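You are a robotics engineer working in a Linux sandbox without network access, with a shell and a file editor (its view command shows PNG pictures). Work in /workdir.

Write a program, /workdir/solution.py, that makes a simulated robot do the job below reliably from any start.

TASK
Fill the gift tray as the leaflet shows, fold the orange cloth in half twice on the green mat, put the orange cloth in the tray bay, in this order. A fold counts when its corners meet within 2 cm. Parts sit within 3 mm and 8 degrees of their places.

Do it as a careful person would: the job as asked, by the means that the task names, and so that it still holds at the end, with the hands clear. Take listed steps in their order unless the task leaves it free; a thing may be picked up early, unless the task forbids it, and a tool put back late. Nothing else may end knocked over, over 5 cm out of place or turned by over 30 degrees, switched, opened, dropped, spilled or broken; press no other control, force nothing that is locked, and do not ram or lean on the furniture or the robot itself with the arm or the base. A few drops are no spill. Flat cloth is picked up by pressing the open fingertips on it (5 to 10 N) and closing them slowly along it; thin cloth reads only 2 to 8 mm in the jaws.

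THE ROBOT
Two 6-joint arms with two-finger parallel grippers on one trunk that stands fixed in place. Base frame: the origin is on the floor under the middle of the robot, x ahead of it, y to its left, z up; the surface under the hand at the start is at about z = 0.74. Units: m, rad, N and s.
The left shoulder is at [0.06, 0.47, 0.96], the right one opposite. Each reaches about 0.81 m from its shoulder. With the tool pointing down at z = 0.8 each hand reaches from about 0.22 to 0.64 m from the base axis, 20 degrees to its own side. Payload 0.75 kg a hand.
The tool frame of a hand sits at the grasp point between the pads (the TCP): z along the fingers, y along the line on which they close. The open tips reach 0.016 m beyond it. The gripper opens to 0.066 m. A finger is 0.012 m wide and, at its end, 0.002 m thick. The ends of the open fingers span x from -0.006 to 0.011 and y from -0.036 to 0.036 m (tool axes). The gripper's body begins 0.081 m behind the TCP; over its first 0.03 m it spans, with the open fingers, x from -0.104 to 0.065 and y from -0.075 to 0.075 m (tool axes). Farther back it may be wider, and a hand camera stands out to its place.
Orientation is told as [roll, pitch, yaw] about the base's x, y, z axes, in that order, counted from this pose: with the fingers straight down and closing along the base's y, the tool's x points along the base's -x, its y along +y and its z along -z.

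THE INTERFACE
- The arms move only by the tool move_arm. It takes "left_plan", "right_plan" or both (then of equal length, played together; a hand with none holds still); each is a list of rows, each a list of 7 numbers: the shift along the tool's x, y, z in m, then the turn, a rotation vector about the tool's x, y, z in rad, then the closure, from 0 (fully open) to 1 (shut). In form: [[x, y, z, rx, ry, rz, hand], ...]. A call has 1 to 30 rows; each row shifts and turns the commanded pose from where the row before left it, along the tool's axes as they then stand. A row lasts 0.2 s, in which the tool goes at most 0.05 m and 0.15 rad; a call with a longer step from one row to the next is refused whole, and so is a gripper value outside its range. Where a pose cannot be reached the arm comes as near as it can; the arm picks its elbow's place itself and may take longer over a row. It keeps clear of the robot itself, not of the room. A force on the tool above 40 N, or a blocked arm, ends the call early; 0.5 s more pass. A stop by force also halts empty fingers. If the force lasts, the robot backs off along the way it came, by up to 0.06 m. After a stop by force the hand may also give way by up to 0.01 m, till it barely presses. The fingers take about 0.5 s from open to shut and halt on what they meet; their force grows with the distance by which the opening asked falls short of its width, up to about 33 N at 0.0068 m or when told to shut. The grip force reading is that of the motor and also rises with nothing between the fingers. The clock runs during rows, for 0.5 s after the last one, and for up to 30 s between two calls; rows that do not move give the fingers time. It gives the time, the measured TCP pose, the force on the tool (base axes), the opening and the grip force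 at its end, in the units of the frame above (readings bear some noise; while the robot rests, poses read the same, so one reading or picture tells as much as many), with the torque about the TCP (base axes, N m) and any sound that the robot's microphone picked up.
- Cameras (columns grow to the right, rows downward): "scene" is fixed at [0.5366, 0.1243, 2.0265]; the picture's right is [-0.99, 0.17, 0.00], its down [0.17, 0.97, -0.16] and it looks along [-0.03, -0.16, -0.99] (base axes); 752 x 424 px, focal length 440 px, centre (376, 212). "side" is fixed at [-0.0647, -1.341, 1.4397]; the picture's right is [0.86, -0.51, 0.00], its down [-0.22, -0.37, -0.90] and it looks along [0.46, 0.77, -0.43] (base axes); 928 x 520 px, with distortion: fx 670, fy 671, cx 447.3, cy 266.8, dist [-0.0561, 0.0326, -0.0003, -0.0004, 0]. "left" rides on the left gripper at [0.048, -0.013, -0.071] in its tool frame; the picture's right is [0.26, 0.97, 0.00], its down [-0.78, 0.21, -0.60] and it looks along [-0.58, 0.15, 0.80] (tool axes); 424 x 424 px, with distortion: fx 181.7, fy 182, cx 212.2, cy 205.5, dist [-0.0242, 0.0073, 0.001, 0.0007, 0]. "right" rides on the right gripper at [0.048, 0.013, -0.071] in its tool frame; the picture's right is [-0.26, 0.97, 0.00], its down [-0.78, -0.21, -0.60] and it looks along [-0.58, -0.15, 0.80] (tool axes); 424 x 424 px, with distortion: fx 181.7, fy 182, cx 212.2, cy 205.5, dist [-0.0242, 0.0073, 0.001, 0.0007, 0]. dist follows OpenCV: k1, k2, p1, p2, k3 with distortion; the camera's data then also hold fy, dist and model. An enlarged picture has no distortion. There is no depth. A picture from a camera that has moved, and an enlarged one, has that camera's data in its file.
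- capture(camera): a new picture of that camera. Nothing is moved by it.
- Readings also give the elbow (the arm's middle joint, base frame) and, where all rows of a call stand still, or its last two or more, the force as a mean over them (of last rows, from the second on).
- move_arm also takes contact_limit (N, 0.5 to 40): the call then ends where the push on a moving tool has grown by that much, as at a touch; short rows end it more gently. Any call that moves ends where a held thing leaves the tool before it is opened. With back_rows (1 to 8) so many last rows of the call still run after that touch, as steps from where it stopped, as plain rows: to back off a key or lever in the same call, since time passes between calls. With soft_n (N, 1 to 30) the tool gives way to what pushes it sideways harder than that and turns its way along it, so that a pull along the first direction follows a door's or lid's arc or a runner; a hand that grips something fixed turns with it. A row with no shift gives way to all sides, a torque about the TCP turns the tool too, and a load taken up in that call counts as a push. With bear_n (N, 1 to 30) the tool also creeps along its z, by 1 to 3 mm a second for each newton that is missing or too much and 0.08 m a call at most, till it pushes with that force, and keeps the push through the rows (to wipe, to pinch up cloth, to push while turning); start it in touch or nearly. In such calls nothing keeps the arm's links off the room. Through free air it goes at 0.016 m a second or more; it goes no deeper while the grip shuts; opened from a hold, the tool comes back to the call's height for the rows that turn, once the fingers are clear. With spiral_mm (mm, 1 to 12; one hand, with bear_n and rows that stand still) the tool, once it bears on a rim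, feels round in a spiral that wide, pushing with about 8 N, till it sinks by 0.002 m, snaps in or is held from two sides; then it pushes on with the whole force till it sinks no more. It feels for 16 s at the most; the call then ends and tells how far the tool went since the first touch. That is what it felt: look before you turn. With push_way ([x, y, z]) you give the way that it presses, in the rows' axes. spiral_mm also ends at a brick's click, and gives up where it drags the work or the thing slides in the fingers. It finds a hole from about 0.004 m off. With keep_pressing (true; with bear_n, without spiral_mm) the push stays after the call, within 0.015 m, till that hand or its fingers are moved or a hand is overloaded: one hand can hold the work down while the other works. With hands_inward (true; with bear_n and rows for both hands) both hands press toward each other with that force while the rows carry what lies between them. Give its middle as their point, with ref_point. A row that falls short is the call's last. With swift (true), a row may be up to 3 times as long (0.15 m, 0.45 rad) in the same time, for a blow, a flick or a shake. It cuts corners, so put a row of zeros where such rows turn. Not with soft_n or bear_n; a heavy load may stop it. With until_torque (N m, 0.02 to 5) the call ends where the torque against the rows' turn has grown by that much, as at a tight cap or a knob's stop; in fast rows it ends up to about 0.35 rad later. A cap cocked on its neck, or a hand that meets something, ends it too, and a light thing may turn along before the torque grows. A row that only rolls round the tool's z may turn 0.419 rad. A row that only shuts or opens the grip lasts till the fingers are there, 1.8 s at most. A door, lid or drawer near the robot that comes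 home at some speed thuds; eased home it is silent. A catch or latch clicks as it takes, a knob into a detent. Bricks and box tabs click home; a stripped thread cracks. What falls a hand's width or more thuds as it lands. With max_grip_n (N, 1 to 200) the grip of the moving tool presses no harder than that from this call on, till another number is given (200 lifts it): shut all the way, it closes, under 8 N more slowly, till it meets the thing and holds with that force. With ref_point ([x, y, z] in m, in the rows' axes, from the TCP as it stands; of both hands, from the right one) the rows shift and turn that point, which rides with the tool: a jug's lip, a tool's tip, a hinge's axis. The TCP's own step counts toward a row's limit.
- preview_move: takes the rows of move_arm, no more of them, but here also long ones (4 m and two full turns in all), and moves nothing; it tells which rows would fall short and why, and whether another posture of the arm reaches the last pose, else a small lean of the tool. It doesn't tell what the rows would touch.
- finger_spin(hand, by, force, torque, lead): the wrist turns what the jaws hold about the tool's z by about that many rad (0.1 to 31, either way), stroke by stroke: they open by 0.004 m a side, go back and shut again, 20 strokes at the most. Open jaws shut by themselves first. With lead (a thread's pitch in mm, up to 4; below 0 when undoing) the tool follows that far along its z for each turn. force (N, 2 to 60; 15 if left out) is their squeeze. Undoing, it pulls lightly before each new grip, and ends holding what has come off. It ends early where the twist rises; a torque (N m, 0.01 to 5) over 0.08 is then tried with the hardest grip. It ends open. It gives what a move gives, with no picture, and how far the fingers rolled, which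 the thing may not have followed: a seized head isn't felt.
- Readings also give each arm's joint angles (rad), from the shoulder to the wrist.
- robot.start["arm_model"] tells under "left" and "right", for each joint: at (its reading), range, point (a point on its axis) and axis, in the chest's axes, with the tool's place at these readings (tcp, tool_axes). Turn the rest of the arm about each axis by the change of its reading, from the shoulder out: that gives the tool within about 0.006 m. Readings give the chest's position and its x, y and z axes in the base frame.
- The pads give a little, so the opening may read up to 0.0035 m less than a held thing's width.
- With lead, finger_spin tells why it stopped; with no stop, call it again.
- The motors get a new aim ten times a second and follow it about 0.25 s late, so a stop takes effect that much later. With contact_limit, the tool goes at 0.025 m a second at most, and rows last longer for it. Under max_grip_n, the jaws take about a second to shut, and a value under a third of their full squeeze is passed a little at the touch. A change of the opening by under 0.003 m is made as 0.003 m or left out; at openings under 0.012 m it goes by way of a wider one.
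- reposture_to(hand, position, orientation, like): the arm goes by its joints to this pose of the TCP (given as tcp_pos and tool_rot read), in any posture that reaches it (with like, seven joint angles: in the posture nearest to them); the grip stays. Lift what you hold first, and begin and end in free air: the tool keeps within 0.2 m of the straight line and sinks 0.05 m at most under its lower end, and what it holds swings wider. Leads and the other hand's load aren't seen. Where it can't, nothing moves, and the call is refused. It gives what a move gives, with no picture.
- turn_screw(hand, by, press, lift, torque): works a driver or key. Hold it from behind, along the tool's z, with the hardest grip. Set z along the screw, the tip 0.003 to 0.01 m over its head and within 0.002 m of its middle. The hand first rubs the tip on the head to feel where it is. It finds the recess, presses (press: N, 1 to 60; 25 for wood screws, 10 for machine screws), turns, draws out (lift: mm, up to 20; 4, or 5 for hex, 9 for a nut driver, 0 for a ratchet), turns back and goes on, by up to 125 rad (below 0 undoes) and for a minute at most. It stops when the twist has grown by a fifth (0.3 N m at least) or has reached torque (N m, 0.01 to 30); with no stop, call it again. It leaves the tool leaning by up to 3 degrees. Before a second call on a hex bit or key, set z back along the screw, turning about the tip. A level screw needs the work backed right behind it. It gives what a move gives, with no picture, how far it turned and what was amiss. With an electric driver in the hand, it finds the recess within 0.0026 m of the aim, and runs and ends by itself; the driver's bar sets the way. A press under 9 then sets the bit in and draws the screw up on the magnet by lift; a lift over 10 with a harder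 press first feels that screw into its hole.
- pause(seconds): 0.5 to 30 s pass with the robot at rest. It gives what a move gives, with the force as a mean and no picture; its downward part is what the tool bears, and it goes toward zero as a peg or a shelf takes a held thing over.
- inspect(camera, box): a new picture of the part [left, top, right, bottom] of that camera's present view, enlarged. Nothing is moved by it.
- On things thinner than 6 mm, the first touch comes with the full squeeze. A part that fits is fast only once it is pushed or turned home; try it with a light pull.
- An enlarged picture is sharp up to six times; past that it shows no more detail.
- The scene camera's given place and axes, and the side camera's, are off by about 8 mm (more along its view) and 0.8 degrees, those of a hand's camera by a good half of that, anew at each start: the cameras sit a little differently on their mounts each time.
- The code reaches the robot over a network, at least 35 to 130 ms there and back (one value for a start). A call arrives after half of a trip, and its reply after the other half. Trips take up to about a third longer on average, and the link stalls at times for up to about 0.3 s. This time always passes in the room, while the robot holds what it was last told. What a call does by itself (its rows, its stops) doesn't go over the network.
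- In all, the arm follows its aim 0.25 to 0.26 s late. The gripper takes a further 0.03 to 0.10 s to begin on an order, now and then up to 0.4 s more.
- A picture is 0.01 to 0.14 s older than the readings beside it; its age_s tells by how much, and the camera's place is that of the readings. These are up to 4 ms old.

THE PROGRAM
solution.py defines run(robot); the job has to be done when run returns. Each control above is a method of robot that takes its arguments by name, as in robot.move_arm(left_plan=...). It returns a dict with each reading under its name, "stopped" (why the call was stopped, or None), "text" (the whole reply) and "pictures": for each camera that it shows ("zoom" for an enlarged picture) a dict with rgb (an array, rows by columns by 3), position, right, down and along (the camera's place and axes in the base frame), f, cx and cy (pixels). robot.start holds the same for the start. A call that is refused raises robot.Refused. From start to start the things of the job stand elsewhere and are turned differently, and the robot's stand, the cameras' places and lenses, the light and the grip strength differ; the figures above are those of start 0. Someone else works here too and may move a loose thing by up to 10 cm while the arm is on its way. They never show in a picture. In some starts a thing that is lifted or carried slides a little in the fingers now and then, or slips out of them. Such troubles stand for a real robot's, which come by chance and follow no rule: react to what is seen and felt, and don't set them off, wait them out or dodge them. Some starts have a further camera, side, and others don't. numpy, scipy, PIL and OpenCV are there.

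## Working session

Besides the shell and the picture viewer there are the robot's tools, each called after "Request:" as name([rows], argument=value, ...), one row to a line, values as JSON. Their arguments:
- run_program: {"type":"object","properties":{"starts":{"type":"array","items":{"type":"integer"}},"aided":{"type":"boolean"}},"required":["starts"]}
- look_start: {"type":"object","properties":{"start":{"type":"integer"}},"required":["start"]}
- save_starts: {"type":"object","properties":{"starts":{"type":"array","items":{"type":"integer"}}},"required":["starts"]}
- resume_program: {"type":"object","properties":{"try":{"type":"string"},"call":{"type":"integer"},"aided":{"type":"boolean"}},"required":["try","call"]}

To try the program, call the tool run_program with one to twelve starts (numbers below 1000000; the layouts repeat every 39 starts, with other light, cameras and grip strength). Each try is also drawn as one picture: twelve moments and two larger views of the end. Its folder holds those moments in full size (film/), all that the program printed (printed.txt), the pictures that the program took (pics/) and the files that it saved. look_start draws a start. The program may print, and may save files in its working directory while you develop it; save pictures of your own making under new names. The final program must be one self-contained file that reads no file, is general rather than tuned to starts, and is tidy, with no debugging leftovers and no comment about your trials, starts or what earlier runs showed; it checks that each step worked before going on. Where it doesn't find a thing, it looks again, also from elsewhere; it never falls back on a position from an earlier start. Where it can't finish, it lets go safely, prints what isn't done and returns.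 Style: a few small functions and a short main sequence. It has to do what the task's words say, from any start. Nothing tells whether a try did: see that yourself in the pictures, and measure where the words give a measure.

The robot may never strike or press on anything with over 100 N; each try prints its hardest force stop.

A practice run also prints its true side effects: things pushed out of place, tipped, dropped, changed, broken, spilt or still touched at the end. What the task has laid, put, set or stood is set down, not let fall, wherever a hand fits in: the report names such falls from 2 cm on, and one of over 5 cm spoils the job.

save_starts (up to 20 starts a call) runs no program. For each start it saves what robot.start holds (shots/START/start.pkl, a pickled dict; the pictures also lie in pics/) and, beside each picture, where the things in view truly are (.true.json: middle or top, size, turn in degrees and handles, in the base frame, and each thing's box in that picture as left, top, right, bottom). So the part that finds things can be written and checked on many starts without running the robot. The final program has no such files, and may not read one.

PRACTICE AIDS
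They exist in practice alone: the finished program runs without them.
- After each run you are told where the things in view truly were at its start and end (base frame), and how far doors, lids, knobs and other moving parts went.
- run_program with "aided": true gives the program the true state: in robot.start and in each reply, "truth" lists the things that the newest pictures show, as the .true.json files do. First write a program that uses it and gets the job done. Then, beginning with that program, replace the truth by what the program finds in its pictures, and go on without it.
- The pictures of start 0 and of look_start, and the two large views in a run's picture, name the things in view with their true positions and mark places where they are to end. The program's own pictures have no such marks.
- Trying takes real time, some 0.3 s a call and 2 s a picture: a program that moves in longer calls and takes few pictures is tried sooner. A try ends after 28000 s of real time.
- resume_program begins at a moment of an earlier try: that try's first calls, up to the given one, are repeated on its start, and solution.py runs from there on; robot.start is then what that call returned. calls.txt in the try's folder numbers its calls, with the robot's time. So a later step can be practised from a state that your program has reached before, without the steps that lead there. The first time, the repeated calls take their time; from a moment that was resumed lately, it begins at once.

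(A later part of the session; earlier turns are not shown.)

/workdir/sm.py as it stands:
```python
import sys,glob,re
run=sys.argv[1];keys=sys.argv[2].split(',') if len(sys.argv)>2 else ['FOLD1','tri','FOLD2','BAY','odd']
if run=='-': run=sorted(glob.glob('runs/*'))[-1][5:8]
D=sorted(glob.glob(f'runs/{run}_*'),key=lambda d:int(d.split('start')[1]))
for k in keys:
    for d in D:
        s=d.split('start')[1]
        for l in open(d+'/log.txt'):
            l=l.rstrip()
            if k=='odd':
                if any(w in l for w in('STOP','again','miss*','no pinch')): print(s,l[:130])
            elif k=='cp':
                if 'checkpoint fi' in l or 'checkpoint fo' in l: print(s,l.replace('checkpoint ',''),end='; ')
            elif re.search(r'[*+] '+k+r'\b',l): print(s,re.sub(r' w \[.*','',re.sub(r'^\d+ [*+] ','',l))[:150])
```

Request:
run_program(starts=[2,3,4,5,6,8,14,19,25,27,28,29], aided=true)

```text
start 2: the program ran to its end; ended at 386 s after 252 calls; force stops 0; side effects: none; picture: runs/168_start2/film.png
truly, at the start (base frame, m): incense stand middle [0.601, -0.203, 0.757], turned -21.0 degrees; blue powder jar middle [0.372, -0.249, 0.765], turned -67.0 degrees; brass bell middle [0.476, -0.261, 0.779], turned 106.0 degrees; green powder jar middle [0.256, -0.228, 0.765], turned 7.0 degrees; brass candlestick middle [0.311, -0.165, 0.763], turned -98.0 degrees; white candle middle [0.548, -0.214, 0.765], turned -125.0 degrees; stubby incense stick middle [0.307, -0.244, 0.758], turned 132.0 degrees; orange cloth middle [0.407, 0.073, 0.742], its own corners [[0.226, 0.225, 0.74], [0.249, -0.104, 0.74], [0.588, -0.081, 0.74], [0.565, 0.249, 0.74]], 100% lying open; green mat top [0.547, -0.13, 0.74], turned -90.0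 degrees; tray bay top [0.365, -0.435, 0.745], turned -90.0 degrees; red-lined gift tray middle [0.396, -0.435, 0.752], turned -90.0 degrees
truly, at the end (base frame, m): incense stand middle [0.511, -0.341, 0.769], turned -111.0 degrees; blue powder jar middle [0.511, -0.382, 0.777], turned -68.0 degrees; brass bell middle [0.512, -0.432, 0.791], turned 106.0 degrees; green powder jar middle [0.511, -0.481, 0.777], turned 7.0 degrees; brass candlestick middle [0.512, -0.527, 0.775], turned -98.0 degrees; white candle middle [0.512, -0.526, 0.807], turned -124.0 degrees; stubby incense stick middle [0.511, -0.34, 0.792], turned 123.0 degrees; orange cloth middle [0.37, -0.429, 0.749], its own corners [[0.302, -0.344, 0.746], [0.297, -0.35, 0.746], [0.296, -0.354, 0.759], [0.307, -0.347, 0.745]], 23% lying open; green mat top [0.547, -0.13, 0.74], turned -90.0 degrees; tray bay top [0.365, -0.435, 0.745], turned -90.0 degrees; gold parcel middle [0.337, -0.825, 0.757], turned -85.0 degrees; floor fan vanes middle [0.447, 0.735, 0.99], turned to 0.0 degrees (shut 0.0, open 180.0); red-lined gift tray middle [0.396, -0.435, 0.752], turned -90.0 degrees; wick packet middle [0.447, -0.825, 0.755], turned -93.0 degrees; teal box lid flap middle [0.412, -0.933, 0.741], turned to 0.0 degrees (shut 90.0, open 0.0)
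truly, parts that move: floor fan vanes turns from 0 (shut) to 180 (open) degrees: 0 at the start, 0 to 0 on the way, 0 at the end; teal box lid flap turns from 90 (shut) to 0 (open) degrees: 0 at the start, 0 to 0 on the way, 0 at the end

start 3: the program ran to its end; ended at 367 s after 248 calls; force stops 0; side effects: none; picture: runs/168_start3/film.png
truly, at the start (base frame, m): incense stand middle [0.62, -0.163, 0.757], turned -153.0 degrees; blue powder jar middle [0.48, -0.106, 0.765], turned 157.0 degrees; brass bell middle [0.618, -0.253, 0.779], turned -177.0 degrees; green powder jar middle [0.402, -0.19, 0.765], turned -41.0 degrees; brass candlestick middle [0.265, -0.113, 0.763], turned -52.0 degrees; white candle middle [0.465, -0.172, 0.765], turned 46.0 degrees; stubby incense stick middle [0.464, -0.232, 0.758], turned 93.0 degrees; orange cloth middle [0.448, 0.125, 0.742], its own corners [[0.253, 0.258, 0.74], [0.308, -0.067, 0.74], [0.644, -0.01, 0.74], [0.588, 0.316, 0.74]], 100% lying open; green mat top [0.547, -0.08, 0.74], turned -90.0 degrees; tray bay top [0.365, -0.385, 0.745], turned -90.0 degrees; red-lined gift tray middle [0.396, -0.385, 0.752], turned -90.0 degrees; leaflet middle [0.757, -0.158, 0.873], turned -89.0 degrees
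truly, at the end (base frame, m): incense stand middle [0.513, -0.29, 0.769], turned 122.0 degrees; blue powder jar middle [0.512, -0.332, 0.777], turned 157.0 degrees; brass bell middle [0.512, -0.382, 0.791], turned 96.0 degrees; green powder jar middle [0.513, -0.431, 0.777], turned -26.0 degrees; brass candlestick middle [0.513, -0.476, 0.775], turned -53.0 degrees; white candle middle [0.514, -0.476, 0.807], turned 46.0 degrees; stubby incense stick middle [0.513, -0.289, 0.792], turned 93.0 degrees; orange cloth middle [0.375, -0.38, 0.751], its own corners [[0.334, -0.291, 0.745], [0.32, -0.294, 0.746], [0.315, -0.283, 0.756], [0.311, -0.304, 0.745]], 22% lying open; green mat top [0.547, -0.08, 0.74], turned -90.0 degrees; tray bay top [0.365, -0.385, 0.745], turned -90.0 degrees; gold parcel middle [0.337, -0.775, 0.757], turned -85.0 degrees; wick packet middle [0.447, -0.775, 0.755], turned -93.0 degrees; floor fan vanes middle [0.447, 0.785, 0.99], turned to 0.0 degrees (shut 0.0, open 180.0); red-lined gift tray middle [0.396, -0.385, 0.752], turned -90.0 degrees; teal box lid flap middle [0.412, -0.883, 0.741], turned to 0.0 degrees (shut 90.0, open 0.0)
truly, parts that move: floor fan vanes turns from 0 (shut) to 180 (open) degrees: 0 at the start, 0 to 0 on the way, 0 at the end; teal box lid flap turns from 90 (shut) to 0 (open) degrees: 0 at the start, 0 to 0 on the way, 0 at the end

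start 4: the program ran to its end; ended at 498 s after 295 calls; force stops 0; side effects: none; picture: runs/168_start4/film.png
truly, at the start (base frame, m): incense stand middle [0.59, -0.137, 0.757], turned 95.0 degrees; blue powder jar middle [0.322, -0.124, 0.765], turned 82.0 degrees; brass bell middle [0.39, -0.111, 0.779], turned -34.0 degrees; green powder jar middle [0.518, -0.048, 0.765], turned -55.0 degrees; brass candlestick middle [0.321, -0.058, 0.763], turned -177.0 degrees; white candle middle [0.411, -0.001, 0.765], turned 153.0 degrees; stubby incense stick middle [0.364, 0.001, 0.758], turned -146.0 degrees; orange cloth middle [0.451, 0.258, 0.742], its own corners [[0.299, 0.439, 0.74], [0.265, 0.111, 0.74], [0.603, 0.075, 0.74], [0.637, 0.404, 0.74]], 100% lying open; green mat top [0.547, 0.02, 0.74], turned -90.0 degrees; tray bay top [0.365, -0.285, 0.745], turned -90.0 degrees; red-lined gift tray middle [0.396, -0.285, 0.752], turned -90.0 degrees
truly, at the end (base frame, m): incense stand middle [0.512, -0.191, 0.769], turned 5.0 degrees; blue powder jar middle [0.512, -0.232, 0.777], turned -78.0 degrees; brass bell middle [0.512, -0.282, 0.791], turned -34.0 degrees; green powder jar middle [0.512, -0.33, 0.777], turned -26.0 degrees; brass candlestick middle [0.513, -0.376, 0.775], turned -177.0 degrees; white candle middle [0.513, -0.376, 0.807], turned 152.0 degrees; stubby incense stick middle [0.511, -0.191, 0.792], turned 150.0 degrees; orange cloth middle [0.377, -0.291, 0.75], its own corners [[0.327, -0.198, 0.746], [0.41, -0.27, 0.745], [0.315, -0.203, 0.749], [0.318, -0.193, 0.745]], 19% lying open; green mat top [0.547, 0.02, 0.74], turned -90.0 degrees; tray bay top [0.365, -0.285, 0.745], turned -90.0 degrees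; gold parcel middle [0.337, -0.675, 0.757], turned -85.0 degrees; wick packet middle [0.447, -0.675, 0.755], turned -93.0 degrees; teal box lid flap middle [0.412, -0.783, 0.741], turned to 0.0 degrees (shut 90.0, open 0.0); teal box left lid wing middle [0.275, -0.896, 0.741], turned to 0.0 degrees (shut 90.0, open 0.0); teal box lid middle [0.412, -0.9, 0.741], turned to 0.0 degrees (shut 90.0, open 0.0)
truly, parts that move: teal box lid flap turns from 90 (shut) to 0 (open) degrees: 0 at the start, 0 to 0 on the way, 0 at the end; teal box left lid wing turns from 90 (shut) to 0 (open) degrees: 0 at the start, 0 to 0 on the way, 0 at the end; teal box lid turns from 90 (shut) to 0 (open) degrees: 0 at the start, 0 to 0 on the way, 0 at the end

start 5: the program ran to its end; ended at 493 s after 311 calls; force stops 0; side effects: none; picture: runs/168_start5/film.png
truly, at the start (base frame, m): incense stand middle [0.571, -0.185, 0.757], turned -166.0 degrees; blue powder jar middle [0.32, -0.198, 0.765], turned -90.0 degrees; brass bell middle [0.617, -0.125, 0.779], turned -62.0 degrees; green powder jar middle [0.441, -0.178, 0.765], turned 174.0 degrees; brass candlestick middle [0.299, -0.141, 0.763], turned -158.0 degrees; white candle middle [0.416, -0.128, 0.765], turned -14.0 degrees; stubby incense stick middle [0.486, -0.141, 0.758], turned 44.0 degrees; orange cloth middle [0.451, 0.092, 0.742], its own corners [[0.266, 0.24, 0.74], [0.297, -0.089, 0.74], [0.636, -0.057, 0.74], [0.604, 0.272, 0.74]], 100% lying open; green mat top [0.547, -0.08, 0.74], turned -90.0 degrees; tray bay top [0.365, -0.385, 0.745], turned -90.0 degrees; red-lined gift tray middle [0.396, -0.385, 0.752], turned -90.0 degrees; leaflet middle [0.772, -0.26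, 0.873], turned -94.0 degrees
truly, at the end (base frame, m): incense stand middle [0.513, -0.291, 0.769], turned -149.0 degrees; blue powder jar middle [0.513, -0.331, 0.777], turned -64.0 degrees; brass bell middle [0.513, -0.382, 0.791], turned -166.0 degrees; green powder jar middle [0.513, -0.431, 0.777], turned 173.0 degrees; brass candlestick middle [0.513, -0.476, 0.775], turned -159.0 degrees; white candle middle [0.514, -0.476, 0.807], turned -13.0 degrees; stubby incense stick middle [0.514, -0.291, 0.792], turned 45.0 degrees; orange cloth middle [0.37, -0.38, 0.75], its own corners [[0.311, -0.292, 0.746], [0.305, -0.298, 0.747], [0.299, -0.294, 0.747], [0.313, -0.3, 0.745]], 22% lying open; green mat top [0.547, -0.08, 0.74], turned -90.0 degrees; tray bay top [0.365, -0.385, 0.745], turned -90.0 degrees; gold parcel middle [0.337, -0.775, 0.757], turned -85.0 degrees; wick packet middle [0.447, -0.775, 0.755], turned -93.0 degrees; floor fan vanes middle [0.447, 0.785, 0.99], turned to 0.0 degrees (shut 0.0, open 180.0); red-lined gift tray middle [0.396, -0.385, 0.752], turned -90.0 degrees; teal box lid flap middle [0.412, -0.883, 0.741], turned to 0.0 degrees (shut 90.0, open 0.0)
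truly, parts that move: floor fan vanes turns from 0 (shut) to 180 (open) degrees: 0 at the start, 0 to 0 on the way, 0 at the end; teal box lid flap turns from 90 (shut) to 0 (open) degrees: 0 at the start, 0 to 0 on the way, 0 at the end

start 6: the program ran to its end; ended at 416 s after 269 calls; force stops 0; side effects: none; picture: runs/168_start6/film.png
truly, at the start (base frame, m): incense stand middle [0.583, -0.206, 0.757], turned 158.0 degrees; blue powder jar middle [0.515, -0.076, 0.765], turned 161.0 degrees; brass bell middle [0.507, 0.001, 0.779], turned 74.0 degrees; green powder jar middle [0.447, -0.069, 0.765], turned 55.0 degrees; brass candlestick middle [0.306, -0.057, 0.763], turned 82.0 degrees; white candle middle [0.371, -0.026, 0.765], turned 142.0 degrees; stubby incense stick middle [0.591, -0.039, 0.758], turned 166.0 degrees; orange cloth middle [0.452, 0.245, 0.742], its own corners [[0.303, 0.429, 0.74], [0.263, 0.101, 0.74], [0.601, 0.06, 0.74], [0.641, 0.388, 0.74]], 100% lying open; green mat top [0.547, 0.02, 0.74], turned -90.0 degrees; tray bay top [0.365, -0.285, 0.745], turned -90.0 degrees; red-lined gift tray middle [0.396, -0.285, 0.752], turned -90.0 degrees
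truly, at the end (base frame, m): incense stand middle [0.512, -0.191, 0.769], turned 99.0 degrees; blue powder jar middle [0.511, -0.232, 0.777], turned 44.0 degrees; brass bell middle [0.511, -0.283, 0.791], turned -46.0 degrees; green powder jar middle [0.512, -0.331, 0.777], turned 55.0 degrees; brass candlestick middle [0.513, -0.377, 0.775], turned 81.0 degrees; white candle middle [0.513, -0.376, 0.807], turned 142.0 degrees; stubby incense stick middle [0.512, -0.19, 0.792], turned 67.0 degrees; orange cloth middle [0.374, -0.279, 0.751], its own corners [[0.32, -0.184, 0.746], [0.313, -0.191, 0.747], [0.314, -0.192, 0.748], [0.32, -0.198, 0.745]], 22% lying open; green mat top [0.547, 0.02, 0.74], turned -90.0 degrees; tray bay top [0.365, -0.285, 0.745], turned -90.0 degrees; gold parcel middle [0.337, -0.675, 0.757], turned -85.0 degrees; wick packet middle [0.447, -0.675, 0.755], turned -93.0 degrees; teal box lid flap middle [0.412, -0.783, 0.741], turned to 0.0 degrees (shut 90.0, open 0.0); teal box left lid wing middle [0.275, -0.896, 0.741], turned to 0.0 degrees (shut 90.0, open 0.0); teal box lid middle [0.412, -0.9, 0.741], turned to 0.0 degrees (shut 90.0, open 0.0)
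truly, parts that move: teal box lid flap turns from 90 (shut) to 0 (open) degrees: 0 at the start, 0 to 0 on the way, 0 at the end; teal box left lid wing turns from 90 (shut) to 0 (open) degrees: 0 at the start, 0 to 0 on the way, 0 at the end; teal box lid turns from 90 (shut) to 0 (open) degrees: 0 at the start, 0 to 0 on the way, 0 at the end

start 8: the program ran to its end; ended at 424 s after 272 calls; force stops 0; side effects: none; picture: runs/168_start8/film.png
truly, at the start (base frame, m): incense stand middle [0.596, -0.095, 0.757], turned 161.0 degrees; blue powder jar middle [0.394, -0.145, 0.765], turned -51.0 degrees; brass bell middle [0.511, -0.171, 0.779], turned -92.0 degrees; green powder jar middle [0.437, -0.217, 0.765], turned 135.0 degrees; brass candlestick middle [0.368, -0.21, 0.763], turned 116.0 degrees; white candle middle [0.586, -0.235, 0.765], turned 67.0 degrees; stubby incense stick middle [0.305, -0.158, 0.758], turned 50.0 degrees; orange cloth middle [0.426, 0.134, 0.742], its own corners [[0.266, 0.308, 0.74], [0.246, -0.021, 0.74], [0.586, -0.042, 0.74], [0.605, 0.288, 0.74]], 100% lying open; green mat top [0.547, -0.08, 0.74], turned -90.0 degrees; tray bay top [0.365, -0.385, 0.745], turned -90.0 degrees; red-lined gift tray middle [0.396, -0.385, 0.752], turned -90.0 degrees; leaflet middle [0.772, -0.271, 0.873], turned -84.0 degrees
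truly, at the end (base frame, m): incense stand middle [0.513, -0.291, 0.769], turned 26.0 degrees; blue powder jar middle [0.512, -0.333, 0.777], turned -68.0 degrees; brass bell middle [0.512, -0.382, 0.791], turned -92.0 degrees; green powder jar middle [0.511, -0.431, 0.777], turned 135.0 degrees; brass candlestick middle [0.513, -0.476, 0.775], turned 116.0 degrees; white candle middle [0.513, -0.476, 0.807], turned 66.0 degrees; stubby incense stick middle [0.514, -0.291, 0.792], turned 52.0 degrees; orange cloth middle [0.383, -0.378, 0.75], its own corners [[0.338, -0.283, 0.745], [0.313, -0.306, 0.745], [0.309, -0.295, 0.745], [0.319, -0.296, 0.745]], 22% lying open; green mat top [0.547, -0.08, 0.74], turned -90.0 degrees; tray bay top [0.365, -0.385, 0.745], turned -90.0 degrees; gold parcel middle [0.337, -0.775, 0.757], turned -85.0 degrees; wick packet middle [0.447, -0.775, 0.755], turned -93.0 degrees; floor fan vanes middle [0.447, 0.785, 0.99], turned to 0.0 degrees (shut 0.0, open 180.0); red-lined gift tray middle [0.396, -0.385, 0.752], turned -90.0 degrees; teal box lid flap middle [0.412, -0.883, 0.741], turned to 0.0 degrees (shut 90.0, open 0.0)
truly, parts that move: floor fan vanes turns from 0 (shut) to 180 (open) degrees: 0 at the start, 0 to 0 on the way, 0 at the end; teal box lid flap turns from 90 (shut) to 0 (open) degrees: 0 at the start, 0 to 0 on the way, 0 at the end

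start 14: the program ran to its end; ended at 408 s after 267 calls; force stops 0; side effects: none; picture: runs/168_start14/film.png
truly, at the start (base frame, m): incense stand middle [0.557, -0.151, 0.757], turned -87.0 degrees; blue powder jar middle [0.608, -0.222, 0.765], turned -95.0 degrees; brass bell middle [0.494, -0.182, 0.779], turned 132.0 degrees; green powder jar middle [0.618, -0.113, 0.765], turned 53.0 degrees; brass candlestick middle [0.364, -0.153, 0.763], turned 109.0 degrees; white candle middle [0.414, -0.104, 0.765], turned -138.0 degrees; stubby incense stick middle [0.431, -0.199, 0.758], turned 160.0 degrees; orange cloth middle [0.413, 0.159, 0.742], its own corners [[0.227, 0.305, 0.74], [0.261, -0.023, 0.74], [0.599, 0.012, 0.74], [0.565, 0.34, 0.74]], 100% lying open; green mat top [0.547, -0.08, 0.74], turned -90.0 degrees; tray bay top [0.365, -0.385, 0.745], turned -90.0 degrees; red-lined gift tray middle [0.396, -0.385, 0.752], turned -90.0 degrees; leaflet middle [0.799, -0.246, 0.873], turned -90.0 degrees
truly, at the end (base frame, m): incense stand middle [0.513, -0.291, 0.769], turned -56.0 degrees; blue powder jar middle [0.511, -0.333, 0.777], turned -155.0 degrees; brass bell middle [0.511, -0.383, 0.791], turned 133.0 degrees; green powder jar middle [0.513, -0.43, 0.777], turned 114.0 degrees; brass candlestick middle [0.513, -0.476, 0.775], turned 109.0 degrees; white candle middle [0.513, -0.476, 0.807], turned -139.0 degrees; stubby incense stick middle [0.513, -0.291, 0.792], turned 163.0 degrees; orange cloth middle [0.381, -0.386, 0.751], its own corners [[0.323, -0.295, 0.745], [0.32, -0.31, 0.748], [0.325, -0.296, 0.746], [0.318, -0.303, 0.745]], 21% lying open; green mat top [0.547, -0.08, 0.74], turned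 -90.0 degrees; tray bay top [0.365, -0.385, 0.745], turned -90.0 degrees; gold parcel middle [0.337, -0.775, 0.757], turned -85.0 degrees; wick packet middle [0.447, -0.775, 0.755], turned -93.0 degrees; floor fan vanes middle [0.447, 0.785, 0.99], turned to 0.0 degrees (shut 0.0, open 180.0); red-lined gift tray middle [0.396, -0.385, 0.752], turned -90.0 degrees; teal box lid flap middle [0.412, -0.883, 0.741], turned to 0.0 degrees (shut 90.0, open 0.0)
truly, parts that move: floor fan vanes turns from 0 (shut) to 180 (open) degrees: 0 at the start, 0 to 0 on the way, 0 at the end; teal box lid flap turns from 90 (shut) to 0 (open) degrees: 0 at the start, 0 to 0 on the way, 0 at the end

start 19: the program ran to its end; ended at 421 s after 286 calls; force stops 0; side effects: none; picture: runs/168_start19/film.png
truly, at the start (base frame, m): incense stand middle [0.342, -0.14, 0.757], turned 102.0 degrees; blue powder jar middle [0.361, -0.213, 0.765], turned 73.0 degrees; brass bell middle [0.572, -0.184, 0.779], turned 65.0 degrees; green powder jar middle [0.588, -0.286, 0.765], turned 86.0 degrees; brass candlestick middle [0.397, -0.097, 0.763], turned -49.0 degrees; white candle middle [0.499, -0.12, 0.765], turned -63.0 degrees; stubby incense stick middle [0.46, -0.157, 0.758], turned 124.0 degrees; orange cloth middle [0.402, 0.143, 0.742], its own corners [[0.211, 0.282, 0.74], [0.256, -0.044, 0.74], [0.593, 0.002, 0.74], [0.548, 0.329, 0.74]], 100% lying open; green mat top [0.547, -0.08, 0.74], turned -90.0 degrees; tray bay top [0.365, -0.385, 0.745], turned -90.0 degrees; red-lined gift tray middle [0.396, -0.385, 0.752], turned -90.0 degrees; leaflet middle [0.761, -0.159, 0.873], turned -91.0 degrees
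truly, at the end (base frame, m): incense stand middle [0.514, -0.291, 0.769], turned 101.0 degrees; blue powder jar middle [0.513, -0.332, 0.777], turned 74.0 degrees; brass bell middle [0.512, -0.383, 0.791], turned 96.0 degrees; green powder jar middle [0.513, -0.431, 0.777], turned 27.0 degrees; brass candlestick middle [0.514, -0.477, 0.775], turned -50.0 degrees; white candle middle [0.514, -0.476, 0.807], turned -61.0 degrees; stubby incense stick middle [0.514, -0.291, 0.792], turned 124.0 degrees; orange cloth middle [0.38, -0.391, 0.748], its own corners [[0.323, -0.302, 0.746], [0.317, -0.302, 0.746], [0.312, -0.304, 0.746], [0.328, -0.303, 0.745]], 23% lying open; green mat top [0.547, -0.08, 0.74], turned -90.0 degrees; tray bay top [0.366, -0.385, 0.745], turned -90.0 degrees; gold parcel middle [0.337, -0.775, 0.757], turned -85.0 degrees; wick packet middle [0.447, -0.775, 0.755], turned -93.0 degrees; floor fan vanes middle [0.447, 0.784, 0.99], turned to 0.0 degrees (shut 0.0, open 180.0); red-lined gift tray middle [0.397, -0.385, 0.752], turned -90.0 degrees; teal box lid flap middle [0.412, -0.883, 0.741], turned to 0.0 degrees (shut 90.0, open 0.0)
truly, parts that move: floor fan vanes turns from 0 (shut) to 180 (open) degrees: 0 at the start, 0 to 0 on the way, 0 at the end; teal box lid flap turns from 90 (shut) to 0 (open) degrees: 0 at the start, 0 to 0 on the way, 0 at the end

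start 25: the program ran to its end; ended at 445 s after 274 calls; force stops 0; side effects: none; picture: runs/168_start25/film.png
truly, at the start (base frame, m): incense stand middle [0.476, -0.135, 0.757], turned 20.0 degrees; blue powder jar middle [0.397, -0.103, 0.765], turned 176.0 degrees; brass bell middle [0.465, -0.196, 0.779], turned -109.0 degrees; green powder jar middle [0.535, -0.096, 0.765], turned -78.0 degrees; brass candlestick middle [0.289, -0.103, 0.763], turned 17.0 degrees; white candle middle [0.305, -0.194, 0.765], turned 124.0 degrees; stubby incense stick middle [0.34, -0.106, 0.758], turned -100.0 degrees; orange cloth middle [0.396, 0.109, 0.742], its own corners [[0.211, 0.257, 0.74], [0.242, -0.071, 0.74], [0.581, -0.041, 0.74], [0.55, 0.289, 0.74]], 100% lying open; green mat top [0.547, -0.08, 0.74], turned -90.0 degrees; tray bay top [0.365, -0.385, 0.745], turned -90.0 degrees; red-lined gift tray middle [0.396, -0.385, 0.752], turned -90.0 degrees; leaflet middle [0.746, -0.224, 0.873], turned -92.0 degrees
truly, at the end (base frame, m): incense stand middle [0.512, -0.292, 0.769], turned 20.0 degrees; blue powder jar middle [0.512, -0.332, 0.777], turned 174.0 degrees; brass bell middle [0.512, -0.382, 0.791], turned -101.0 degrees; green powder jar middle [0.511, -0.431, 0.777], turned -63.0 degrees; brass candlestick middle [0.512, -0.477, 0.775], turned 14.0 degrees; white candle middle [0.512, -0.476, 0.807], turned 123.0 degrees; stubby incense stick middle [0.513, -0.291, 0.792], turned -101.0 degrees; orange cloth middle [0.37, -0.384, 0.75], its own corners [[0.3, -0.299, 0.745], [0.304, -0.308, 0.754], [0.302, -0.305, 0.758], [0.307, -0.298, 0.745]], 22% lying open; green mat top [0.547, -0.08, 0.74], turned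 -90.0 degrees; tray bay top [0.365, -0.385, 0.745], turned -90.0 degrees; gold parcel middle [0.337, -0.775, 0.757], turned -85.0 degrees; wick packet middle [0.447, -0.775, 0.755], turned -93.0 degrees; floor fan vanes middle [0.447, 0.785, 0.99], turned to 0.0 degrees (shut 0.0, open 180.0); red-lined gift tray middle [0.396, -0.385, 0.752], turned -90.0 degrees; teal box lid flap middle [0.412, -0.883, 0.741], turned to 0.0 degrees (shut 90.0, open 0.0)
truly, parts that move: floor fan vanes turns from 0 (shut) to 180 (open) degrees: 0 at the start, 0 to 0 on the way, 0 at the end; teal box lid flap turns from 90 (shut) to 0 (open) degrees: 0 at the start, 0 to 0 on the way, 0 at the end

start 27: the program ran to its end; ended at 506 s after 347 calls; force stops 0; side effects: none; picture: runs/168_start27/film.png
truly, at the start (base frame, m): incense stand middle [0.525, -0.314, 0.757], turned -153.0 degrees; blue powder jar middle [0.499, -0.257, 0.765], turned -121.0 degrees; brass bell middle [0.665, -0.249, 0.779], turned 115.0 degrees; green powder jar middle [0.668, -0.36, 0.765], turned 100.0 degrees; brass candlestick middle [0.395, -0.237, 0.763], turned -125.0 degrees; white candle middle [0.453, -0.316, 0.765], turned 129.0 degrees; stubby incense stick middle [0.568, -0.272, 0.758], turned 13.0 degrees; orange cloth middle [0.486, 0.018, 0.742], its own corners [[0.305, 0.17, 0.74], [0.327, -0.158, 0.74], [0.667, -0.136, 0.74], [0.644, 0.193, 0.74]], 100% lying open; green mat top [0.597, -0.18, 0.74], turned -90.0 degrees; tray bay top [0.415, -0.485, 0.745], turned -90.0 degrees; red-lined gift tray middle [0.446, -0.485, 0.752], turned -90.0 degrees
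truly, at the end (base frame, m): incense stand middle [0.561, -0.391, 0.769], turned -145.0 degrees; blue powder jar middle [0.562, -0.433, 0.777], turned -121.0 degrees; brass bell middle [0.563, -0.483, 0.791], turned 25.0 degrees; green powder jar middle [0.563, -0.531, 0.777], turned 146.0 degrees; brass candlestick middle [0.562, -0.576, 0.775], turned -124.0 degrees; white candle middle [0.562, -0.576, 0.807], turned 129.0 degrees; stubby incense stick middle [0.561, -0.392, 0.792], turned 12.0 degrees; orange cloth middle [0.44, -0.486, 0.753], its own corners [[0.354, -0.413, 0.746], [0.495, -0.408, 0.756], [0.418, -0.39, 0.748], [0.359, -0.395, 0.745]], 20% lying open; green mat top [0.597, -0.18, 0.74], turned -90.0 degrees; tray bay top [0.415, -0.485, 0.745], turned -90.0 degrees; floor fan vanes middle [0.497, 0.684, 0.99], turned to 0.0 degrees (shut 0.0, open 180.0); red-lined gift tray middle [0.446, -0.485, 0.752], turned -90.0 degrees; gold parcel middle [0.387, -0.875, 0.757], turned -85.0 degrees; wick packet middle [0.497, -0.875, 0.755], turned -93.0 degrees
truly, parts that move: floor fan vanes turns from 0 (shut) to 180 (open) degrees: 0 at the start, 0 to 0 on the way, 0 at the end; teal box lid flap turns from 90 (shut) to 0 (open) degrees: 0 at the start, 0 to 0 on the way, 0 at the end

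start 28: the program ran to its end; ended at 421 s after 273 calls; force stops 0; side effects: none; picture: runs/168_start28/film.png
truly, at the start (base frame, m): incense stand middle [0.586, -0.109, 0.757], turned -94.0 degrees; blue powder jar middle [0.578, -0.228, 0.765], turned -92.0 degrees; brass bell middle [0.477, -0.203, 0.779], turned -36.0 degrees; green powder jar middle [0.351, -0.121, 0.765], turned 162.0 degrees; brass candlestick middle [0.343, -0.184, 0.763], turned -89.0 degrees; white candle middle [0.415, -0.145, 0.765], turned -140.0 degrees; stubby incense stick middle [0.276, -0.219, 0.758], turned -85.0 degrees; orange cloth middle [0.423, 0.163, 0.742], its own corners [[0.221, 0.286, 0.74], [0.293, -0.036, 0.74], [0.625, 0.038, 0.74], [0.552, 0.361, 0.74]], 100% lying open; green mat top [0.547, -0.08, 0.74], turned -90.0 degrees; tray bay top [0.365, -0.385, 0.745], turned -90.0 degrees; red-lined gift tray middle [0.396, -0.385, 0.752], turned -90.0 degrees; leaflet middle [0.762, -0.328, 0.873], turned -98.0 degrees
truly, at the end (base frame, m): incense stand middle [0.513, -0.291, 0.769], turned 163.0 degrees; blue powder jar middle [0.513, -0.332, 0.777], turned -92.0 degrees; brass bell middle [0.512, -0.382, 0.791], turned -35.0 degrees; green powder jar middle [0.512, -0.431, 0.777], turned 162.0 degrees; brass candlestick middle [0.513, -0.477, 0.775], turned -89.0 degrees; white candle middle [0.514, -0.477, 0.807], turned -141.0 degrees; stubby incense stick middle [0.512, -0.291, 0.792], turned -79.0 degrees; orange cloth middle [0.381, -0.382, 0.75], its own corners [[0.325, -0.281, 0.745], [0.324, -0.298, 0.75], [0.325, -0.294, 0.753], [0.32, -0.294, 0.745]], 22% lying open; green mat top [0.547, -0.08, 0.74], turned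 -90.0 degrees; tray bay top [0.365, -0.385, 0.745], turned -90.0 degrees; gold parcel middle [0.337, -0.775, 0.757], turned -85.0 degrees; wick packet middle [0.447, -0.775, 0.755], turned -93.0 degrees; floor fan vanes middle [0.447, 0.785, 0.99], turned to 0.0 degrees (shut 0.0, open 180.0); red-lined gift tray middle [0.396, -0.385, 0.752], turned -90.0 degrees; teal box lid flap middle [0.412, -0.883, 0.741], turned to 0.0 degrees (shut 90.0, open 0.0)
truly, parts that move: floor fan vanes turns from 0 (shut) to 180 (open) degrees: 0 at the start, 0 to 0 on the way, 0 at the end; teal box lid flap turns from 90 (shut) to 0 (open) degrees: 0 at the start, 0 to 0 on the way, 0 at the end

start 29: the program ran to its end; ended at 440 s after 272 calls; force stops 0; side effects: none; picture: runs/168_start29/film.png
truly, at the start (base frame, m): incense stand middle [0.589, -0.304, 0.757], turned 52.0 degrees; blue powder jar middle [0.352, -0.187, 0.765], turned 125.0 degrees; brass bell middle [0.457, -0.207, 0.779], turned 42.0 degrees; green powder jar middle [0.599, -0.182, 0.765], turned -13.0 degrees; brass candlestick middle [0.388, -0.115, 0.763], turned -11.0 degrees; white candle middle [0.519, -0.111, 0.765], turned 59.0 degrees; stubby incense stick middle [0.542, -0.153, 0.758], turned 24.0 degrees; orange cloth middle [0.423, 0.166, 0.742], its own corners [[0.227, 0.298, 0.74], [0.284, -0.026, 0.74], [0.619, 0.032, 0.74], [0.562, 0.357, 0.74]], 100% lying open; green mat top [0.547, -0.08, 0.74], turned -90.0 degrees; tray bay top [0.365, -0.385, 0.745], turned -90.0 degrees; red-lined gift tray middle [0.396, -0.385, 0.752], turned -90.0 degrees; leaflet middle [0.765, -0.33, 0.873], turned -95.0 degrees
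truly, at the end (base frame, m): incense stand middle [0.512, -0.292, 0.769], turned 54.0 degrees; blue powder jar middle [0.514, -0.333, 0.777], turned 124.0 degrees; brass bell middle [0.513, -0.382, 0.791], turned 41.0 degrees; green powder jar middle [0.512, -0.43, 0.777], turned 12.0 degrees; brass candlestick middle [0.512, -0.476, 0.775], turned -11.0 degrees; white candle middle [0.513, -0.475, 0.807], turned 59.0 degrees; stubby incense stick middle [0.512, -0.292, 0.792], turned 24.0 degrees; orange cloth middle [0.379, -0.381, 0.75], its own corners [[0.324, -0.294, 0.746], [0.322, -0.304, 0.746], [0.315, -0.297, 0.748], [0.323, -0.305, 0.745]], 18% lying open; green mat top [0.547, -0.08, 0.74], turned -90.0 degrees; tray bay top [0.365, -0.385, 0.745], turned -90.0 degrees; gold parcel middle [0.337, -0.775, 0.757], turned -85.0 degrees; wick packet middle [0.447, -0.775, 0.755], turned -93.0 degrees; floor fan vanes middle [0.447, 0.784, 0.99], turned to 0.0 degrees (shut 0.0, open 180.0); red-lined gift tray middle [0.396, -0.385, 0.752], turned -90.0 degrees; teal box lid flap middle [0.412, -0.883, 0.741], turned to 0.0 degrees (shut 90.0, open 0.0)
truly, parts that move: floor fan vanes turns from 0 (shut) to 180 (open) degrees: 0 at the start, 0 to 0 on the way, 0 at the end; teal box lid flap turns from 90 (shut) to 0 (open) degrees: 0 at the start, 0 to 0 on the way, 0 at the end
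```

```bash
cd /workdir; python3 sm.py - FOLD1,tri,shut,FOLD2,BAY | sed 's/ open .*//; s/\[0.0.*//' | cut -c1-100; python3 sm.py - odd | cut -c1-120 | head -24
```

```text
2 FOLD1 0.291 right (336,-128,1) (0,4,1) left (330,210,1) (-2,3,1)
3 FOLD1 0.286 right (332,-123,1) (-3,8,1) left (320,212,1) (9,12,1)
4 FOLD1 0.291 right (379,-126,1) (32,1,1) left (374,208,1) (19,-9,1)
5 FOLD1 0.291 right (335,-123,1) (0,4,1) left (328,216,1) (-3,3,1)
6 FOLD1 0.284 right (339,-122,1) (0,5,1) left (339,215,1) (-6,4,1)
8 FOLD1 0.291 right (327,-114,1) (0,13,1) left (332,222,2) (20,13,4)
14 FOLD1 0.292 right (334,-120,1) (-4,6,1) left (336,217,1) (-5,2,1)
19 FOLD1 0.292 right (327,-120,1) (2,1,1) left (323,216,1) (-2,1,1)
25 FOLD1 0.295 right (336,-125,1) (0,2,1) left (332,211,1) (-3,2,1)
27 FOLD1 0.289 right (372,-124,0) (39,-5,0) left (358,211,1) (7,-10,1)
28 FOLD1 0.292 right (336,-122,0) (-3,2,0) left (336,216,1) (-8,0,1)
29 FOLD1 0.287 right (352,-116,1) (-3,9,1) left (360,220,0) (2,11,0)
2 tri 2 (2,8,-9) C2 (352,-127,38) C1 (1,5,-2)
3 tri 3 (-4,8,-4) C2 (359,-125,28) C1 (-7,9,-6)
4 tri 2 (-5,5,7) C2 (367,-113,60) C1 (30,6,4)
5 tri 2 (2,4,-1) C2 (355,-123,34) C1 (0,6,0)
6 tri 2 (-6,2,0) C2 (359,-121,36) C1 (0,5,-2)
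8 tri 2 (-1,9,-5) C2 (343,-118,42) C1 (-1,13,-7)
14 tri 2 (-5,1,8) C2 (349,-120,32) C1 (-3,6,-4)
19 tri 2 (7,-1,1) C2 (340,-118,31) C1 (2,5,6)
25 tri 2 (1,4,6) C2 (352,-123,36) C1 (4,3,2)
27 tri 2 (-4,1,-1) C2 (374,-119,42) C1 (38,6,2)
28 tri 2 (-4,2,2) C2 (351,-119,33) C1 (-2,4,-2)
29 tri 2 (-1,0,1) C2 (365,-117,36) C1 (-6,12,-1)
2 shut tip (373,-108,36) C1 (-18,-7,20) C2 (-19,-12,22) C3 (326,201) C0 (-2,4,1) 
3 shut tip (373,-106,32) C1 (-18,-2,13) C2 (-13,-14,10) C3 (310,199) C0 (9,14,1) 
4 shut tip (382,-94,66) C1 (18,-13,0) C2 (-8,-9,9) C3 (363,209) C0 (15,-6,2) 
5 shut tip (375,-108,39) C1 (-18,0,15) C2 (-19,-6,16) C3 (324,207) C0 (-2,5,1) 
6 shut tip (372,-108,41) C1 (-11,1,17) C2 (-12,-4,18) C3 (336,208) C0 (-6,4,1) 
8 shut tip (360,-98,42) C1 (-14,2,17) C2 (-14,-11,21) C3 (318,210) C0 (19,14,4) 
14 shut tip (361,-108,43) C1 (-14,8,13) C2 (-12,0,12) C3 (335,209) C0 (-4,4,1) 
19 shut tip (365,-109,40) C1 (-22,1,18) C2 (-25,-1,18) C3 (320,212) C0 (-1,1,1) 
25 shut tip (369,-107,48) C1 (-16,-5,10) C2 (-17,-7,11) C3 (329,207) C0 (-3,1,1) 
27 shut tip (387,-107,47) C1 (18,-6,2) C2 (-13,-6,14) C3 (352,212) C0 (8,-9,1) 
28 shut tip (364,-106,41) C1 (-12,2,15) C2 (-12,-4,14) C3 (335,212) C0 (-4,4,1) 
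29 shut tip (381,-105,43) C1 (-16,11,13) C2 (-15,0,14) C3 (355,212) C0 (2,12,0) 
2 FOLD2 C3 (329,193,0) (0,8,1) (-5,5,1) (-5,1,12) max 13
3 FOLD2 C3 (314,199,0) (13,18,0) (10,16,0) (17,30,1) max 34
4 FOLD2 C3 (361,203,0) (13,-3,1) (120,-77,0) (5,-8,1) max 142
5 FOLD2 C3 (330,208,0) (2,12,0) (-2,7,2) (-5,11,2) max 12
6 FOLD2 C3 (338,204,0) (0,12,0) (-6,6,1) (0,7,1) max 12
8 FOLD2 C3 (315,192,0) (21,15,1) (-6,-9,0) (-8,0,0) max 36
14 FOLD2 C3 (336,204,0) (0,9,1) (-5,-1,3) (-2,10,1) max 11
19 FOLD2 C3 (326,210,0) (2,6,0) (-8,2,0) (-14,-2,1) max 17
25 FOLD2 C3 (331,207,0) (-1,5,1) (-2,-4,1) (-3,-1,1) max 9
27 FOLD2 C3 (352,207,0) (8,-7,1) (145,-5,13) (72,14,0) max 145
28 FOLD2 C3 (340,211,0) (1,14,0) (-1,1,5) (5,10,6) max 14
29 FOLD2 C3 (360,208,0) (7,15,0) (-1,4,3) (-1,10,2) max 16
2 BAY C3 (307,-347,5) (-5,3,1) (-10,-3,1) (-11,-7,14) max 19
3 BAY C3 (311,-304,5) (23,13,0) (9,10,1) (4,21,11) max 26
4 BAY C3 (318,-193,5) (9,-5,1) (92,-77,0) (-3,-10,4) max 119
5 BAY C3 (313,-300,5) (-2,8,1) (-8,2,2) (-14,6,2) max 15
6 BAY C3 (320,-198,5) (0,14,1) (-7,7,2) (-6,6,3) max 14
8 BAY C3 (319,-296,5) (19,13,0) (-6,-10,0) (-10,1,0) max 33
14 BAY C3 (318,-303,5) (5,8,0) (2,-7,3) (7,7,1) max 15
19 BAY C3 (328,-303,5) (-5,1,1) (-11,1,1) (-16,-1,1) max 16
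25 BAY C3 (307,-298,5) (-7,-1,0) (-3,-10,9) (-5,-7,13) max 15
27 BAY C3 (359,-395,5) (-5,-18,1) (136,-13,11) (59,5,3) max 141
28 BAY C3 (320,-294,5) (5,13,0) (4,-4,5) (5,0,8) max 17
29 BAY C3 (323,-305,5) (1,11,1) (-1,1,1) (-8,8,3) max 11
4 202 * no pinch [0.0, 0.0018]
4 213 * no pinch [0.0, 0.0018]
4 224 * no pinch [0.0, 0.0018]
5 32 again blue jar 0.0518
5 41 again blue jar 0.0518
5 137 STOP stopped in row 8 (right hand): the held thing left the tool; the comma (248,449,995) (599,-160,896)
5 137 again bell 0.0
5 211 miss* candle
6 32 again blue jar 0.0518
8 40 again blue jar 0.0522
19 139 miss* bell
25 102 STOP stopped in row 5 (right hand): the held thing left the tool; the comma (250,450,996) (466,-205,896)
25 102 again bell 0.0
25 114 STOP stopped in row 5 (right hand): the held thing left the tool; the comma (250,450,996) (462,-205,882)
25 114 again bell 0.0
27 163 miss* stick
27 175 miss* stick
27 180 again stick 0.0235
27 265 * no pinch [0.0, 0.0017]
27 276 * no pinch [0.0, 0.0019]
28 13 again stand 0.0421
29 190 * no pinch [0.0, 0.002]
29 201 * no pinch [0.002, 0.0]
```

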